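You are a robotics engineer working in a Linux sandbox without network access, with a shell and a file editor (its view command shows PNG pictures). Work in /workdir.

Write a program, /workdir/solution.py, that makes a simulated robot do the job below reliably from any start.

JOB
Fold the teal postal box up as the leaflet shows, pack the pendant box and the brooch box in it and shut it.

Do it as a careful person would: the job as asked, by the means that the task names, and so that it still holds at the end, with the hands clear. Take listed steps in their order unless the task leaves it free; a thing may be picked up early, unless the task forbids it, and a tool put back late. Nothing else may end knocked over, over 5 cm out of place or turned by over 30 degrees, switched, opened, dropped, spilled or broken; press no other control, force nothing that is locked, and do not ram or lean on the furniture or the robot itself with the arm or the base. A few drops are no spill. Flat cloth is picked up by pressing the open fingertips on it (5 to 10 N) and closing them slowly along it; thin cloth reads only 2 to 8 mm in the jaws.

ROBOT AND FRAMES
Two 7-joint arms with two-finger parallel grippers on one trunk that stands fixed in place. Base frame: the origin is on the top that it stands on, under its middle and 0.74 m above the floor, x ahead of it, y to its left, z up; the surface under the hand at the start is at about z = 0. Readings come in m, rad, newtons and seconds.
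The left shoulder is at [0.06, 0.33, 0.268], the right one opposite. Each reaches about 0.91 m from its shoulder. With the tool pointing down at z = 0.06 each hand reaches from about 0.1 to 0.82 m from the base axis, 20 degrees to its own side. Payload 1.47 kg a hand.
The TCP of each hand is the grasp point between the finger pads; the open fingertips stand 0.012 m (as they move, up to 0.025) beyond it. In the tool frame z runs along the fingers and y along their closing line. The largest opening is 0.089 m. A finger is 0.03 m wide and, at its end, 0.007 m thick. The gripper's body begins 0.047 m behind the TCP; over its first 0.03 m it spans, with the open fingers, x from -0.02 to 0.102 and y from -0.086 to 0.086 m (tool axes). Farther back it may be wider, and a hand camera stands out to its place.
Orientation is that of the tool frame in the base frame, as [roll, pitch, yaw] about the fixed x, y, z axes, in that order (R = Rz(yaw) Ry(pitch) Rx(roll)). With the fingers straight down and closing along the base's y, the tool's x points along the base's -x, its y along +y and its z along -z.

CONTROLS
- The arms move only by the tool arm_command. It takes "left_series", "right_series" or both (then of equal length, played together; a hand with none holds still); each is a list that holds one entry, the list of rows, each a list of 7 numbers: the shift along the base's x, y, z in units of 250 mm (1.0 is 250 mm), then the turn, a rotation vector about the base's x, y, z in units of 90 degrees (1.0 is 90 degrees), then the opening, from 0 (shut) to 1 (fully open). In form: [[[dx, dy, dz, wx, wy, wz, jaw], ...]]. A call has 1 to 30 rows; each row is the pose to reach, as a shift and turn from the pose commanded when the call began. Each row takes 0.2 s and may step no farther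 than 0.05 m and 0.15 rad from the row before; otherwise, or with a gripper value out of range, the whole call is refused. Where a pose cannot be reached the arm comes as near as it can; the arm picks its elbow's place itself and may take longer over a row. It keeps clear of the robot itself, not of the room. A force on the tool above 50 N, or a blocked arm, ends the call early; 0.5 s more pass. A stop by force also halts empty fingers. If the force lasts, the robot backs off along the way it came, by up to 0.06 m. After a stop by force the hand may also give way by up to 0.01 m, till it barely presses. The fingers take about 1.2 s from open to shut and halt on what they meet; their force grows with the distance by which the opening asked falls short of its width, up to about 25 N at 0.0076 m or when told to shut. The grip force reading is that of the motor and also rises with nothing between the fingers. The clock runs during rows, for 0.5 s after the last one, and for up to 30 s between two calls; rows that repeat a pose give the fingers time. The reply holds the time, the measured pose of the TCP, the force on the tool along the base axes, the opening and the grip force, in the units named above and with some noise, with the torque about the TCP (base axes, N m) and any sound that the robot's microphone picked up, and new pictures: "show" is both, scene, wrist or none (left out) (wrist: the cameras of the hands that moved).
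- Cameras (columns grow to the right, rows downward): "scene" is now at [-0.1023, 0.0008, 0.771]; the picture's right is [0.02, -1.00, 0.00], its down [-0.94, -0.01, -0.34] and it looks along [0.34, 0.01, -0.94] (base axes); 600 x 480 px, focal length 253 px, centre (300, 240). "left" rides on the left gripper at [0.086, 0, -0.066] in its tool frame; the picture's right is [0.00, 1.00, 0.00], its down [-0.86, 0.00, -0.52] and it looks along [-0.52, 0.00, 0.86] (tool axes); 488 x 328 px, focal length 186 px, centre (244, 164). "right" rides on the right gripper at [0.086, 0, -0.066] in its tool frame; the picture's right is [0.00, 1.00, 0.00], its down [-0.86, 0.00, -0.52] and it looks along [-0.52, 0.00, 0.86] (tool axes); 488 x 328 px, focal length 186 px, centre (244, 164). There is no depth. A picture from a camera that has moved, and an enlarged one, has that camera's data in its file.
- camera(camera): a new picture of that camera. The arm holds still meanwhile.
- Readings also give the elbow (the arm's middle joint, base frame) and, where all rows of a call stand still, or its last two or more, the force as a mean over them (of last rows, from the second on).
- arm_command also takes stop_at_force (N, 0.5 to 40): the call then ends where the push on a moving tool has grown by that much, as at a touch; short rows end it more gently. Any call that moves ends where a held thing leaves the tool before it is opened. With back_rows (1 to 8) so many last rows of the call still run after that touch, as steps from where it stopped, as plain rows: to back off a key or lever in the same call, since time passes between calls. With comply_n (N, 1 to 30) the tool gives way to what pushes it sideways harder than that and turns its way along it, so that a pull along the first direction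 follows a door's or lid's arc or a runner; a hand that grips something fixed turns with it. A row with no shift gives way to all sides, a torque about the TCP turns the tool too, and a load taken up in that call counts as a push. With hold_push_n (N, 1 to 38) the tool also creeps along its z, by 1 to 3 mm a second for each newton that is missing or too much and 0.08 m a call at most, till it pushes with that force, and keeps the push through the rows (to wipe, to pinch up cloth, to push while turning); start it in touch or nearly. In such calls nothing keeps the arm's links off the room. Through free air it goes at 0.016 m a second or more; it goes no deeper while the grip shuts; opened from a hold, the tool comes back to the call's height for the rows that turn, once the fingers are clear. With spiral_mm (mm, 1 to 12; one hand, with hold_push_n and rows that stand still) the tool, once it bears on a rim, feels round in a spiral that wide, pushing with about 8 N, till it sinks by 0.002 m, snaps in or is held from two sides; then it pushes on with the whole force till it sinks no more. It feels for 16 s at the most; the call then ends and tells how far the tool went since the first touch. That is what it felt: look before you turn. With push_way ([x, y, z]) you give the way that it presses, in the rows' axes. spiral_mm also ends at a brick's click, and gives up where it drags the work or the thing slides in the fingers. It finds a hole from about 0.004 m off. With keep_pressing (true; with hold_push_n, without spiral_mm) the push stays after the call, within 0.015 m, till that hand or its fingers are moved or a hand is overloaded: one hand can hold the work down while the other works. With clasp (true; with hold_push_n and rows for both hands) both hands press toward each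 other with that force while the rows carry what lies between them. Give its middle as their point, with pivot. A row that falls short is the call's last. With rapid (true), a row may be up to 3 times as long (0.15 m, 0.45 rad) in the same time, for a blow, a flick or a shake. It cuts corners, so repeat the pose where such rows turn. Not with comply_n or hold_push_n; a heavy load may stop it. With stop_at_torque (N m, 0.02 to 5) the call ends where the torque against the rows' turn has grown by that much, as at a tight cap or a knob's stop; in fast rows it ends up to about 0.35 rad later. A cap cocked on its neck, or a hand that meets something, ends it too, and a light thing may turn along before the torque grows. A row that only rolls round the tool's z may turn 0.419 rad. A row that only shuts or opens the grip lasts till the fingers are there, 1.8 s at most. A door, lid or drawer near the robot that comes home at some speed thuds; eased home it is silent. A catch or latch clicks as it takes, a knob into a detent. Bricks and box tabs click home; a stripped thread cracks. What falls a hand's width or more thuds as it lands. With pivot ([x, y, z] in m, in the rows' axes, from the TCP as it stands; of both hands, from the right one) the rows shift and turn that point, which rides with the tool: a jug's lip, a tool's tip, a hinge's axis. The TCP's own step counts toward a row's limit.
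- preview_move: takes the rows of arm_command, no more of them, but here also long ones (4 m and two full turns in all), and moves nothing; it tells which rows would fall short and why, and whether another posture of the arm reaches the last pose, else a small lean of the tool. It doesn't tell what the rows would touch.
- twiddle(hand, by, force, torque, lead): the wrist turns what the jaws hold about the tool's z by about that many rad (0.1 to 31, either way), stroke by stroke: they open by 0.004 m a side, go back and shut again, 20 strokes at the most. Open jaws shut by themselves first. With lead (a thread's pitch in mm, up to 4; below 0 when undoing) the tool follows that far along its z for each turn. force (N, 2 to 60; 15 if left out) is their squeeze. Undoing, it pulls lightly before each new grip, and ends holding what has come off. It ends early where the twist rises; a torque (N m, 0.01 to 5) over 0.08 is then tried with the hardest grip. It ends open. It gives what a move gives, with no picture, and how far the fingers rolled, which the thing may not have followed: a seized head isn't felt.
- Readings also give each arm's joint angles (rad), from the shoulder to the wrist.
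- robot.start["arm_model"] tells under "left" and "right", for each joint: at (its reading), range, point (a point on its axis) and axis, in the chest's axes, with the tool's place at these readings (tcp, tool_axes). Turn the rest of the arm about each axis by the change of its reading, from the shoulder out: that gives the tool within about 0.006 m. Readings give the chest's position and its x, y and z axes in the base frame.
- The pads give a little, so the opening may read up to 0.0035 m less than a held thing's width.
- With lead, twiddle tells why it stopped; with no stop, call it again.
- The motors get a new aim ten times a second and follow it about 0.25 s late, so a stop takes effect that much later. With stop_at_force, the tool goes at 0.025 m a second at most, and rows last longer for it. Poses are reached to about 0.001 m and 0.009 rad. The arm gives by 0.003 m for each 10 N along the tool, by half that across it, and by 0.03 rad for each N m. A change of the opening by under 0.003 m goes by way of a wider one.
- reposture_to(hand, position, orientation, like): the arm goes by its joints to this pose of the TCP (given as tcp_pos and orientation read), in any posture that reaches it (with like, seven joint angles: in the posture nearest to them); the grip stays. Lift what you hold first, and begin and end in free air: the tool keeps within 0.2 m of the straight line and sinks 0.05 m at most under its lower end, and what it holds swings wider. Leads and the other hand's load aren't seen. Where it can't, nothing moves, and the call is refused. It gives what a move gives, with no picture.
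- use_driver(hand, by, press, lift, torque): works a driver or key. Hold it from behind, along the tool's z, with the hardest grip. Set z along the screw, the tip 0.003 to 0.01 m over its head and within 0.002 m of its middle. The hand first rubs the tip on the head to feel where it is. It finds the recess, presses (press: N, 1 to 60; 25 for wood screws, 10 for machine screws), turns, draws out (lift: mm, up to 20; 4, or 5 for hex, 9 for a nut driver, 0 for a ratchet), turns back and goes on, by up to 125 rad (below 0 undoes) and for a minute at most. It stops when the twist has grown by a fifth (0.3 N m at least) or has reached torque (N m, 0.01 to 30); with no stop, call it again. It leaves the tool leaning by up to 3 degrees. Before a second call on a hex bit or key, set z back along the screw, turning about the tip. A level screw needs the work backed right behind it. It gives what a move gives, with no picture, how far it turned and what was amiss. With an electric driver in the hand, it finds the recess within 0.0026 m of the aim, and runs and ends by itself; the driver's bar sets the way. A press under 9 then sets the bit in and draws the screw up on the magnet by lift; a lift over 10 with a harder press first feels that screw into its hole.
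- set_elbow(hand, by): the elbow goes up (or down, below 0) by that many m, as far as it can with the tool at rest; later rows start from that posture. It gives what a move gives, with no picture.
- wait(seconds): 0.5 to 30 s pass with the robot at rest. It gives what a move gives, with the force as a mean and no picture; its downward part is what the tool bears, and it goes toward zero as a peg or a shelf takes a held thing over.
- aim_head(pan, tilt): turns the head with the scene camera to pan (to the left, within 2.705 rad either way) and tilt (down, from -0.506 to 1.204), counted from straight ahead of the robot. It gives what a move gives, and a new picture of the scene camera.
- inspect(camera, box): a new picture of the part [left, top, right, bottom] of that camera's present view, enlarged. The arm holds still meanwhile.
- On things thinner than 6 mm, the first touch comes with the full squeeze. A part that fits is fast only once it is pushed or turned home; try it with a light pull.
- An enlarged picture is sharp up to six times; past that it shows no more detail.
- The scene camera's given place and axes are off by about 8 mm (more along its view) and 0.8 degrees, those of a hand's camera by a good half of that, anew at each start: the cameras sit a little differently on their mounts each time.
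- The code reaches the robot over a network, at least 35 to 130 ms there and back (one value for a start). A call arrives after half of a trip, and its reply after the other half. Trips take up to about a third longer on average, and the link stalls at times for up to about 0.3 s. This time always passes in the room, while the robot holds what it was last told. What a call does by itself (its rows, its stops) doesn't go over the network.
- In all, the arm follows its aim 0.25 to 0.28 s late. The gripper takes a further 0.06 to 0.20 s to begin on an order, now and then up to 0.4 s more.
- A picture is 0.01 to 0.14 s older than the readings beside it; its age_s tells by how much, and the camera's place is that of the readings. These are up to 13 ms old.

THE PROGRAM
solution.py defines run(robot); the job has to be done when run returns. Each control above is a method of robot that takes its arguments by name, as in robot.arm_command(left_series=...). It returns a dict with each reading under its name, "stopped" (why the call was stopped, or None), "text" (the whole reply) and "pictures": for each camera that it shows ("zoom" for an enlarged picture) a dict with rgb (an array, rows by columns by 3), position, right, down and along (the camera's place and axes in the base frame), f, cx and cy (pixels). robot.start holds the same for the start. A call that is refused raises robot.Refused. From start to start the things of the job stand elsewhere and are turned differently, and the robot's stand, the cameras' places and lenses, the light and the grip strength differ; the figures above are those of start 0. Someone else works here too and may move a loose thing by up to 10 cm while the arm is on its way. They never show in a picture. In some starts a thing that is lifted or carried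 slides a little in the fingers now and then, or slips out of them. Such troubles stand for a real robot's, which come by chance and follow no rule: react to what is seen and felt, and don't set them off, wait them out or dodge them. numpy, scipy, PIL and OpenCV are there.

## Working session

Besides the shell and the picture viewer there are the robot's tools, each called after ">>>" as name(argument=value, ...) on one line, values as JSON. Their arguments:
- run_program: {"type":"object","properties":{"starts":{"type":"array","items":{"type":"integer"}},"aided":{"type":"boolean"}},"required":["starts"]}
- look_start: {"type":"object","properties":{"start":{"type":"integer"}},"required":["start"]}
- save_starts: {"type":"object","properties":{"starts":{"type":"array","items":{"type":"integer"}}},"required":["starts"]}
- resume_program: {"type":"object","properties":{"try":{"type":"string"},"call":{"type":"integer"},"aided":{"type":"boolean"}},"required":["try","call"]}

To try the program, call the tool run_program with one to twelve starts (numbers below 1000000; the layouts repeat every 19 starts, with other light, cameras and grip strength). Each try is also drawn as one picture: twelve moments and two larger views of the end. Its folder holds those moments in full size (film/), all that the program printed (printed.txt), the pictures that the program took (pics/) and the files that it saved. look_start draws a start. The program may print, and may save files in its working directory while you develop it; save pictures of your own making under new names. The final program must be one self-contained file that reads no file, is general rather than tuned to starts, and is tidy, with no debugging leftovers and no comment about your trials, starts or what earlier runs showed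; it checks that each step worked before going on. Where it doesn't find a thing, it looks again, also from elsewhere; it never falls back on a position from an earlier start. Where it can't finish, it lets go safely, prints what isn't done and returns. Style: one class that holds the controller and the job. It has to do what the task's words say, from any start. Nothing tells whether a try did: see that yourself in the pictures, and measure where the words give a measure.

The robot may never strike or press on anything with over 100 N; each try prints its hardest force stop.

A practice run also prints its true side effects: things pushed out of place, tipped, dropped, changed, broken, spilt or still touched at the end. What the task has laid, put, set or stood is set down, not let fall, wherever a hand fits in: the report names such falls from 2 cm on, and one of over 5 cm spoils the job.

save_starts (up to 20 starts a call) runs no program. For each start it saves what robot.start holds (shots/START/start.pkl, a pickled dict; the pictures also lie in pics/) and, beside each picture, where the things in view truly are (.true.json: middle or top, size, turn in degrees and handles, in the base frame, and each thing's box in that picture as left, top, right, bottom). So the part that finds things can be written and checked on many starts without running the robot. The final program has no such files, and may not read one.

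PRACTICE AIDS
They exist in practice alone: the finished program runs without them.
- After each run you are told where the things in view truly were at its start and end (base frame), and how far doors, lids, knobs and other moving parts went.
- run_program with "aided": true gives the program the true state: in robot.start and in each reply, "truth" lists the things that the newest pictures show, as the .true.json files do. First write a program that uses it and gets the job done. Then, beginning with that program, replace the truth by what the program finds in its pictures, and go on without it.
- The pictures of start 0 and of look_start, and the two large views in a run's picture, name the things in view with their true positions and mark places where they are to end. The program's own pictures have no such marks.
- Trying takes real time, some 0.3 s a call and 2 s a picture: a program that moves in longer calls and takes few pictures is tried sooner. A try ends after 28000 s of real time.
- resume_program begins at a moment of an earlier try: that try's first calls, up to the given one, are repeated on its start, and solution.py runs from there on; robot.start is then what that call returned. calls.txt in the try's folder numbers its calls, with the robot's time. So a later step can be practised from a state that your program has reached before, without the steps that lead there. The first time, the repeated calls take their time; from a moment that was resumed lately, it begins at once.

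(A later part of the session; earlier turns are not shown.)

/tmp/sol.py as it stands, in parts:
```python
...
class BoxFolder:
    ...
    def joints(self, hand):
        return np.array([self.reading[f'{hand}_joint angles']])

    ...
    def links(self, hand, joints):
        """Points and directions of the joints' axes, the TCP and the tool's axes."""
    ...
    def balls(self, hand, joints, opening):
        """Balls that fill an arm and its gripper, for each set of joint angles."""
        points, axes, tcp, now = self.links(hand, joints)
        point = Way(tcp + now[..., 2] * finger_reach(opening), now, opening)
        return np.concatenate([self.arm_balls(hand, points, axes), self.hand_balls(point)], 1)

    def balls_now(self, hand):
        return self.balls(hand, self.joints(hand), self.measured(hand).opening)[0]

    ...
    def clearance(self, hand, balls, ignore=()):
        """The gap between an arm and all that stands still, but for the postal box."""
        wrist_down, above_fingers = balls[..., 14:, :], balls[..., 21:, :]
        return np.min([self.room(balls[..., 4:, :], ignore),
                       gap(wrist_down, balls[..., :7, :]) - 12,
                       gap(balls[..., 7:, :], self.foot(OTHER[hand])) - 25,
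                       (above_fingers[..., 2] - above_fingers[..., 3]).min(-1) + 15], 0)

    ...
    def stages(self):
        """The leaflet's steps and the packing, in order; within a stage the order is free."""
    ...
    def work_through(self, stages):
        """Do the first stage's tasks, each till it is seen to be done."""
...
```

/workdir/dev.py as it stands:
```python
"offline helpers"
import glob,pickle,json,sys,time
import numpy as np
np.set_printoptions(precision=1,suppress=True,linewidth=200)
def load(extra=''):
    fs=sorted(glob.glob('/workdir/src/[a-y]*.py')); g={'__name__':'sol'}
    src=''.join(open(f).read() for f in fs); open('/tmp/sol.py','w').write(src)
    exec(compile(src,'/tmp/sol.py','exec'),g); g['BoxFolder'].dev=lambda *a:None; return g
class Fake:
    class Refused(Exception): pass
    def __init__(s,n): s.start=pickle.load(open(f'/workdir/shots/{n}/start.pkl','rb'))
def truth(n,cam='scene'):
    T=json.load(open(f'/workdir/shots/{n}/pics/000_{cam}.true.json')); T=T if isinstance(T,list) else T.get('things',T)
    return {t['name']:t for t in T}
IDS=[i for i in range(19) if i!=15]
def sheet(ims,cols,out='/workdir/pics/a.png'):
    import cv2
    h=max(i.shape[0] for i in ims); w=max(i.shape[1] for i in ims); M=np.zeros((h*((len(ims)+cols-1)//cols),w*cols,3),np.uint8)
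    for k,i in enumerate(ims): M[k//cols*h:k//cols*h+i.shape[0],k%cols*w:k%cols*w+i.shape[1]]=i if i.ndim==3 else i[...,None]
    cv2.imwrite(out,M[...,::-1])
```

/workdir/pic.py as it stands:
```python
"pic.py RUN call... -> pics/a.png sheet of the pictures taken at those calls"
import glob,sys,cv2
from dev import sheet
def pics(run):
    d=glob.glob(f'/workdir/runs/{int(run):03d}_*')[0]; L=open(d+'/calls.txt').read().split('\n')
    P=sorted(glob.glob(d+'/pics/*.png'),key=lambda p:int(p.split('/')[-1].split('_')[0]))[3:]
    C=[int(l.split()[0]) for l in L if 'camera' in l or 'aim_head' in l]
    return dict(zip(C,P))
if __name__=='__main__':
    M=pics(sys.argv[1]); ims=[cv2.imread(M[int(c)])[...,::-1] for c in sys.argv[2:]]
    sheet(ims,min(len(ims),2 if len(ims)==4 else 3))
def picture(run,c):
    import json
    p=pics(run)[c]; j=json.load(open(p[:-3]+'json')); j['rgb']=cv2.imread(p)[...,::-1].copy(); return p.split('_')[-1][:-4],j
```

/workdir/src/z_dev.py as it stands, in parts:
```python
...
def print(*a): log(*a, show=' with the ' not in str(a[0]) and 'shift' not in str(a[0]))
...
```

```bash
cd /workdir && awk '($1>=85 && $1<=92) || ($1>=124 && $1<=131) || ($1>=295 && $1<=304)' runs/064_start6/trace.txt | cut -c1-90; echo; grep -v "^fold\|^lock\|^curl" runs/064_start5/log.txt | awk '/shift/ {printf "\n%s\n", $0; next} /postal/ {if ($4!=p) printf "%s ", $4; p=$4}' | head -24 | cut -c1-420
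```

```text
86 l [ -0.2 159.4  11.2] w70 [ 0.1  0.2 -1.3] [-0.5 -0.2  0.2]
87 l [ -0.6 160.4   2.9] w70 [ 1.  -1.7  5.8] [-0.6 -0.5 -0.3]
88 l [ -0.8 160.4   2.9] w72 [ 0.5 -4.1 12.4] [-1.5 -0.  -0.7]
89 l [ 25.8 115.7   2.3] w72 [-5.2 -1.2 11.3] [-0.   0.3  0. ]
90 l [ 16.8 139.6  93.1] w76 [ 0.3  0.5 -0.2] [-0.1 -0.3  0.4]
125 l [  0.2 158.8  12.7] w70 [0.2 0.2 0.8] [ 0.1  0.7 -0.3]
126 l [ -0.5 159.5   3.1] w70 [ 0.3 -1.2  4.5] [-0.1  0.8 -0.8]
127 l [ -0.5 159.6   3. ] w72 [ 0.7 -3.3 11.6] [-0.3  0.3  0.3]
128 l [  6.  152.5   2.5] w72 [-3.8 -1.9 11.1] [-0.4  0.4  0.1]
129 l [  4.4 154.2  93.4] w76 [ 1.6 -0.2  0.6] [ 0.3 -0.5 -0.8]
296 l [   0.1 -100.     9.8] w70 [-0.8  0.   1.2] [0.5 0.1 0. ]
297 l [ -0.6 -99.9   2.9] w71 [1.6 3.3 8.9] [ 0.1 -0.6  0.9]
298 l [  -0.7 -100.     2.9] w71 [ 2.7  4.2 10.5] [-0.1  0.3 -0.8]
299 l [-69.2 -89.4   3.4] w70 [ 0.6 -0.4  2.4] [ 0.1 -0.1  0.3]
301 l [-122.7  -75.     2.6] w72 [ 4.9 -1.  12.7] [ 0.9  0.1 -0.2]
302 l [ -49.9 -101.9   95.1] w76 [-0.3  0.5 -0.9] [-0.2 -0.3  0. ]

145,94,-80 
   shift from [141.  89. -80.] to [141.  64. -70.]
141,89,-80 141,88,-80 140,88,-80 140,89,-80 140,88,-80 139,88,-80 139,87,-80 140,87,-80 139,87,-80 140,87,-80 140,87,-79 139,86,-79 140,86,-79 
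   shift from [140.  86. -79.] to [140.  61. -69.]
139,86,-79 140,86,-79 140,85,-79 140,84,-79 139,84,-79 140,84,-79 139,85,-79 139,84,-79 138,84,-79 138,85,-78 138,84,-78 138,83,-78 
   shift from [138.  83. -78.] to [138.  58. -68.]
137,83,-78 137,82,-78 136,82,-78 137,82,-78 136,81,-78 136,82,-78 136,81,-78 136,81,-77 135,82,-77 135,81,-77 
   shift from [135.  81. -77.] to [135.  56. -67.]
135,80,-77 134,80,-76 135,80,-76 134,80,-76 135,80,-76 134,79,-76 133,79,-76 132,79,-76 132,79,-75 132,78,-75 132,77,-75 133,77,-75 133,76,-75 133,75,-75 133,75,-74 
   shift from [133.  75. -74.] to [133.  50. -64.]
132,75,-74 132,74,-74 131,74,-74 132,74,-74 131,73,-73 131,72,-73 130,72,-73 131,72,-73 131,71,-73 131,70,-73 130,71,-72 130,70,-73 129,71,-72 130,71,-72 
   shift from [130.  71. -72.] to [130.  46. -62.]
130,70,-72 128,70,-72 128,69,-72 127,69,-72 127,69,-71 127,68,-71 126,68,-71 126,69,-71 126,68,-71 125,68,-71 126,67,-70 126,66,-71 126,66,-70 126,66,-71 
   shift from [126.  66. -71.] to [ 276.  -84. -191.]
276,-83,-191 277,-83,-191 277,-85,-190 278,-85,-191 278,-84,-190 277,-84,-190 277,-85,-190 278,-84,-190 278,-86,-191 279,-86,-191 278,-86,-191 277,-87,-190 277,-87,-191 278,-86,-191 289,-30,-189 288,-30,-189 289,-29,-189 289,-30,-189 
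   shift from [ 289.  -30. -189.] to [ 314.   -5. -189.]
288,-31,-189 314,-5,-189 315,-5,-189 315,-4,-189 315,-3,-189 314,-4,-189 315,-4,-189 316,-4,-189 314,-3,-189 315,-5,-189 317,-6,-190 317,-7,-189 315,-7,-189 316,-7,-189 315,-8,-189 316,-5,-189 317,-7,-189 is 
```

```bash
cd /workdir && grep -n -m3 -B1 -A3 "shift from" runs/064_start5/log.txt | head -8 | cut -c1-100; awk '($1>=100 && $1<=165)' runs/064_start5/trace.txt | cut -c1-70 | head -28; python3 pic.py 64 2>/dev/null; python3 - <<'E'
import cv2,glob
from dev import sheet
sheet([cv2.imread(sorted(glob.glob(f'runs/064_start{n}/pics/*scene.png'))[k])[100:400,100:500,::-1] for n,k in ((5,4),(6,4),(4,-1),(2,-1))],2)
E
```

```text
20-   [105] brooch  q0.98 302,502,44 err 3.7 3.0 -0.5
21:   shift from [141.  89. -80.] to [141.  64. -70.]
22-   [113] postal  q0.91 141,89,-80 err 0.3 0.5 -0.1
23-   [121] postal  q0.92 141,88,-80 err 0.5 0.7 -0.1
24-   [126] postal  q0.91 141,88,-80 err 0.6 0.5 -0.1
--
54-   [317] brooch  q0.98 302,502,44 err 3.9 3.3 -1.1
55:   shift from [140.  86. -79.] to [140.  61. -69.]
100 l [-378.2  228.     5.6] w49 [ 0.4 -0.2 -0.8] [ 0.6 -0.3  0. ]
101 l [-378.2  227.5    4.6] w56 [0.7 0.9 0. ] [-0.2  1.  -0.3]
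102 l [-378.2  226.8  101.2] w62 [-1.3 -0.2  0.2] [0.4 1.1 0.7]
103 l [-378.1  227.2  100.3] w89 [ 0.2 -0.5  0. ] [-0.3 -0.1  0.6]
114 r [  0.7 159.9  11.1] w70 [-0.2 -0.1  0.2] [-0.3  0.1  0.7]
115 r [ -0.6 160.8   3.3] w70 [ 0.2 -0.6  0.7] [-1.  -1.   2.4]
116 r [ -1.3 160.6   2.6] w72 [-0.   1.   0.2] [ 3.6 -3.3 14.2]
117 r [ -4.2 156.5   3.1] w71 [-0.3  0.7 -0.1] [ 2.4  0.8 10. ]
118 r [ -1.6 156.5  93.2] w76 [-0.2  0.4  1. ] [-1.1 -0.1 -0.1]
127 r [  0.5 159.3  10.9] w70 [-0.1 -0.5 -0.1] [ 0.3 -0.7 -0.3]
128 r [ -1.  160.5   3.2] w70 [0.2 0.2 0.3] [ 0.6 -0.4  2.5]
129 r [ -1.5 160.5   2.7] w72 [ 0.5 -0.3  0.4] [ 3.2 -3.7 10.9]
130 r [ -4.2 156.5   2.8] w72 [ 0.5 -0.7  0.7] [ 4.1 -0.8 11.1]
131 r [ -2.2 156.9  93.5] w76 [-0.2  1.1  0.2] [-0.9 -0.9  0. ]
140 r [  0.  159.9  10.2] w70 [-0.2 -0.3  0.6] [-0.9 -0.3  0.7]
141 r [ -0.2 160.3   3.1] w70 [-0.7  0.2  0.6] [ 1.4 -1.1  4.5]
142 r [ -0.9 160.5   2.7] w72 [0.1 0.2 0. ] [ 2.9 -2.7 12.6]
143 r [ -3.7 156.6   3. ] w72 [-0.1  0.  -0.4] [ 2.3 -0.   9.9]
144 r [ -0.9 156.8  93.1] w76 [-0.3 -0.   0.8] [ 0.6 -0.1 -0.3]
153 r [  0.1 160.6  10.5] w70 [-0.5 -0.7 -1.2] [-0.4  0.5  0.4]
154 r [ -0.5 160.9   3.3] w70 [-0.1 -0.1  0.6] [-0.4 -0.7  4.3]
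155 r [ -1.1 160.9   2.8] w72 [-0.8  0.3  0.3] [ 4.2 -4.4 13.3]
156 r [ -4.  157.2   2.8] w71 [-0.2  0.1 -0.7] [ 3.2 -0.2 10.3]
157 r [ -1.3 157.   94.2] w76 [ 0.1 -0.1 -0.8] [-0.6 -0.2  0.5]
```

View /workdir/pics/a.png

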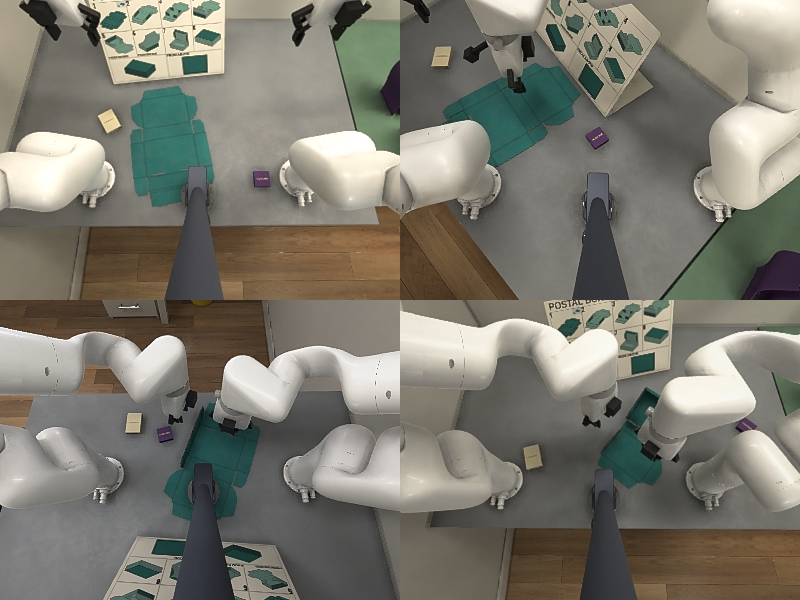

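```bash
cd /workdir && echo S4; cut -c1-120 runs/064_start4/log.txt | uniq | head -32; echo S2; cut -c1-120 runs/064_start2/log.txt | uniq | head -26;  tail -60 runs/064_start2/log.txt | cut -c1-100 | grep -B8 -m1 refused; echo S3;  grep -B3 -A1 -E "refused|stay" runs/064_start3/log.txt | cut -c1-110 | uniq | awk '!s[$0]++' | head -40; echo S5; head -20 runs/064_start5/log.txt | cut -c1-100
```

```text
S4
   [1] postal  q0.93 195,-12,81 err -9.5 -12.4 -0.2
   [1] pendant q1.00 216,-308,-10 err 15.7 -15.5 1.8
   [1] brooch  q1.00 111,208,-30 err 8.7 -10.5 0.8
   [37] calibra q0.90 184,-1,81 err -0.3 0.1 -0.1
   [39] pendant q1.00 204,-294,-10 err 4.1 -2.1 2.2
   [43] pendant q0.99 200,-293,-11 err -0.4 -1.2 1.0
   [47] pendant q1.00 200,-293,-11 err -0.1 -1.3 1.1
   [59] pendant q0.99 249,250,-90 err -1.6 -0.0 -0.4
   [60] brooch  q1.00 100,219,-31 err -1.9 0.1 -0.0
   [69] brooch  q0.83 102,220,-31 err -0.5 0.7 0.1
   [80] brooch  q0.98 201,149,-0 err -2.1 0.3 -0.5
   [81] brooch  q0.91 203,150,1 err -0.2 1.2 1.1
   shift from [184.  -1.  81.] to [159. -51.  71.]
   [88] postal  q0.87 184,-1,81 err -0.3 0.2 -0.1
   STOP 92 stopped in row 3 (right hand): the held thing left the tool; the comma [0.7, 0.0, 0.0] [1.5, 0.9, 0.6]
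   [98] postal  q0.86 169,-44,72 err -0.7 0.0 -0.0
   [103] postal  q0.82 169,-44,72 err -0.9 0.2 -0.2
   STOP 107 stopped in row 2 (right hand): the held thing left the tool; the comma [0.0, -0.1, -0.4] [0.0, 0.9, 2.0]
   [113] postal  q0.81 162,-49,71 err -0.8 0.1 -0.2
fold the right side with the left hand
   [119] postal  q0.84 163,-48,71 err -0.7 0.0 -0.1
      peek rs=138
   [142] postal  q0.87 162,-49,71 err -1.0 -0.1 0.1 rs=83(82)
   [143] brooch  q0.98 206,136,8 err -0.8 -0.4 -7.1
   [143] pendant q1.00 249,250,-91 err -1.8 0.5 -0.7
  setback: there is no place where the next step can be done
   [144] brooch  q0.99 206,136,12 err -0.7 -0.4 -2.5
   [144] pendant q1.00 249,251,-91 err -1.8 0.8 -0.7
  setback: there is no place where the next step can be done
   [145] brooch  q0.99 207,136,14 err -0.2 0.1 -0.7
   [145] pendant q1.00 249,251,-90 err -1.7 0.6 -0.4
  setback: there is no place where the next step can be done
S2
   [1] postal  q0.92 138,-10,-87 err 12.7 -9.0 -0.3
   [1] pendant q1.00 133,228,102 err -6.4 -11.9 -2.9
   [1] brooch  q1.00 168,-291,39 err -6.7 -14.2 -0.5
   LEAFLET 2 [547. -34. -76.] est err [  8.3 -10.9] -0.7
   [36] calibra q0.87 147,4,-87 err -0.5 0.8 -0.1
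   [38] pendant q0.96 140,243,102 err 1.0 2.7 -2.7
  setback: no hand can take the pendant box where it is to go
   [39] pendant q0.99 140,244,102 err 1.0 3.5 -3.0
  setback: no hand can take the pendant box where it is to go
   [40] pendant q0.99 140,244,102 err 1.3 3.8 -3.5
  setback: no hand can take the pendant box where it is to go
   [41] pendant q1.00 140,244,102 err 0.7 3.6 -3.4
  setback: no hand can take the pendant box where it is to go
   [42] brooch  q0.98 178,-280,39 err 2.9 -2.6 -0.4
   [46] brooch  q0.79 175,-279,39 err -0.4 -2.0 0.0
   STOP 48 stopped in row 5 (right hand): the force on the tool changed by as muc [0.8, 0.0, 0.3] [0.3, -0.8, 3.7]
   [52] brooch  q0.17 179,-213,39 err 11.1 8.0 0.7
   [57] brooch  q0.78 168,-221,39 err 0.3 0.1 1.2
  setback: the right hand was stopped: stopped in row 5 (right hand): the force on the tool changed by as much as was as
   [58] brooch  q1.00 169,-222,38 err 1.1 -0.6 0.3
   [62] brooch  q0.73 168,-222,38 err -0.3 -1.4 0.3
   [73] brooch  q0.75 251,-503,45 err -0.3 -1.9 0.4
   [74] pendant q1.00 140,243,101 err 1.2 2.7 -4.4
   shift from [147.   4. -87.] to [122.  29. -77.]
   [80] postal  q0.86 147,4,-87 err -0.5 1.0 -0.0
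   [88] postal  q0.85 128,24,-82 err -0.8 1.5 0.0
   [393] brooch  q0.88 251,-503,48 err 0.5 -2.4 3.0
   shift from [ 282. -197.   51.] to [ 307. -222.   11.]
  setback: reposture_to was refused: it found no way there; nothing moved
S3
      peek rs=137
   [167] postal  q0.76 384,305,81 err -0.4 -0.6 0.2 rs=80
fold the left front ear with the right hand
  setback: reposture_to was refused: it found no way there; nothing moved
--
   [626] pendant q0.76 700,350,90 err -1.7 -0.1 -0.3
   [630] pendant q0.84 700,351,92 err -1.9 1.3 1.6
   [634] postal  q0.62 353,377,178 err 1.7 1.4 -0.6 iw=99(98)
  setback: the pendant box does not stay in its place
pack the pendant box with the left hand
S5
   [1] postal  q0.76 145,94,-80 err -4.6 5.1 0.4
   [1] pendant q0.81 266,311,-58 err 6.4 4.3 0.1
   [1] brooch  q0.98 61,-196,0 err 7.4 10.8 0.2
   LEAFLET 2 [537. 116. -83.] est err [-8.6  4.9] -0.3
   [38] calibra q0.91 141,89,-80 err 0.2 0.1 -0.1
   [40] pendant q0.74 265,306,-58 err 5.4 -1.4 0.4
   [47] pendant q0.75 260,305,-59 err 0.0 -1.7 -0.9
   [51] pendant q0.74 260,305,-58 err -0.2 -1.8 -0.3
   [63] pendant q0.97 600,-349,-135 err -0.8 0.8 0.0
   [64] brooch  q1.00 54,-208,0 err -0.0 -1.3 0.2
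   [69] brooch  q0.94 55,-209,1 err 0.7 -1.9 0.5
   [75] brooch  q0.42 55,-135,8 err 0.4 -0.1 -0.4
   [81] brooch  q0.82 55,-136,10 err -0.3 -0.5 1.5
  setback: the fingers closed to 0 mm, not to 50 mm
   [82] brooch  q1.00 55,-136,9 err -0.4 -0.6 0.8
   [88] brooch  q0.92 57,-135,8 err 2.1 0.3 -0.2
   [92] brooch  q0.83 57,-135,8 err 2.5 0.2 -0.5
   [104] brooch  q0.87 300,500,45 err 2.3 1.1 0.1
   [105] pendant q1.00 604,-353,-136 err 2.9 -3.4 -1.0
   [105] brooch  q0.98 302,502,44 err 3.7 3.0 -0.5
```

```bash
cd /workdir && export OMP_NUM_THREADS=1 && cat >> dev.py <<'E'
def states(run):
    f=open(glob.glob(f'/workdir/runs/{run}*')[0]+'/states.pkl','rb'); L=[]
    try:
        while 1: L.append(pickle.load(f))
    except EOFError: return L
def restore(g,S,keep):
    import copy; keep=copy.deepcopy(keep); g.__dict__.update(keep); g.aim={h:S['Way'](*w) for h,w in keep['aim'].items()}
def pair(a,b):
    D=np.linalg.norm(a[:,None,:3]-b[None,:,:3],axis=-1)-a[:,None,3]-b[None,:,3]; i,j=np.unravel_index(D.argmin(),D.shape); return int(D.min()),int(i),int(j)
E
grep -n -B2 -A2 -m3 "refus" runs/064_start2/calls.txt runs/064_start3/calls.txt | cut -c1-100 | head -20; sed -n 393,402p runs/064_start2/calls.txt | tr '\n' ';'; echo; sed -n 167,180p runs/064_start3/calls.txt | tr '\n' ';'; echo; cat > /tmp/a.py <<'E'
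import sys; sys.path.insert(0,'/workdir')
from dev import *
np.set_printoptions(precision=2)
S=load(); O=S['OTHER']
class Stop(Exception): pass
class G(S['BoxFolder']):
    def see(s,*a): pass
    def check_on(s,*a): pass
    def look(s,*a,**k): raise Stop
    def call(s,c,**k):
        h=k['hand']; q0=s.joints(h)[0]; q=np.array(k['like']); Q=np.linspace(q0,q,12); b=s.balls(h,Q,s.aim[h].opening); o=s.balls_now(O[h])
        t=s.links(h,Q)[2]
        print(h[0],q,t[-1].round(),'other',min(pair(x,o) for x in b),'own',min(pair(x[14:],x[:7]) for x in b),'clr %.0f'%s.clearance(h,b).min(),'sink %.0f'%(min(t[0,2],t[-1,2])-t[:,2].min()))
        s.reading[h+'_joint angles']=q; return dict(stopped=None)
for n,c,st in((2,393,6),(3,167,1)):
    g=G(Fake(n)); restore(g,S,[k for k,*_ in states(f'064_start{n}') if k['count']<=c][-1]); 
    if n==3: g.folds['right side']=80
    print(n,g.joints('left'),g.joints('right'),pair(g.balls_now('left'),g.balls_now('right')))
    try: g.work_through(g.stages()[st:])
    except Stop: pass
E
python3 /tmp/a.py
```

```text
393 678.4 s camera;394 688.2 s camera;395 698.1 s camera;396 709.4 s camera;397 718.9 s camera;398 729.6 s camera;399 739.8 s camera;400 749.4 s camera;401 760.5 s camera;402 771.5 s camera;
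167 296.4 s camera;168 301.4 s reposture_to;169 303.9 s reposture_to;170 306.4 s reposture_to;171 306.5 s camera;172 306.7 s camera;173 306.8 s camera;174 308.6 s arm_command;175 310.4 s arm_command;176 311.9 s arm_command;177 313.1 s arm_command;178 314.6 s arm_command;179 318.4 s arm_command;180 320.0 s arm_command;
2 [[ 1.07 -0.31  0.04  2.54  0.03  0.9   1.97]] [[ 2.04 -1.21 -0.63  2.91 -0.59  1.39  2.6 ]] (61, 33, 23)
   shift from [ 282. -197.   51.] to [ 332. -172.   31.]
l [ 1.48 -0.37  0.    2.4  -0.    1.12  2.09] [ 91. -29. 232.] other (4, 22, 27) own (181, 0, 6) clr 61 sink 0
r [ 1.54 -0.96 -0.32  2.61 -0.3   1.46  1.3 ] [ 178. -129.  269.] other (3, 27, 24) own (96, 10, 3) clr 61 sink 0
r [ 1.05 -0.71  0.    2.32  0.    1.53 -0.  ] [195. -96. 342.] other (22, 23, 30) own (128, 8, 3) clr 93 sink 0
r [ 0.69 -0.37  0.    2.6   0.    0.91  1.37] [ 320. -116.  165.] other (22, 23, 30) own (174, 0, 6) clr 142 sink 0
3 [[-0.31 -0.19 -0.01  2.57 -0.    0.76  1.1 ]] [[ 1.09  0.64 -0.02  1.61  0.31  0.52  2.56]] (73, 33, 33)
fold the left front ear with the right hand
l [-0.25 -0.18  0.    2.58  0.47  0.97  0.86] [389. 337. 121.] other (6, 33, 33) own (166, 0, 6) clr 142 sink 4
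r [0.89 0.68 0.   1.38 0.   1.08 2.61] [463. 166. 125.] other (6, 33, 33) own (296, 0, 6) clr 28 sink 2
```

```bash
cd /workdir; ls; wc -l src/*.py
```

```text
chk.py
dev.py
dims.py
ed.py
exp.py
exp_all.py
exp_close.py
exp_front.py
exp_lid.py
exp_shut.py
gv.py
kin.py
kin_test.py
lib0.py
lib1.py
lib2.py
mk.sh
mk2.sh
model.py
mosaic.py
old
outline.py
pic.py
pics
runs
shots
solution.py
src
start0
t1.py
t2.py
t3.py
t4.py
t5.py
t6.py
t7.py
tile.py
topview.py
worlds.pkl
   234 src/a_head.py
    38 src/b_class.py
   159 src/c_arms.py
    57 src/d_shape.py
   315 src/e_vision.py
   179 src/f_motion.py
   127 src/g_plan.py
   380 src/h_tasks.py
   317 src/i_job.py
    78 src/z_dev.py
  1884 total
```

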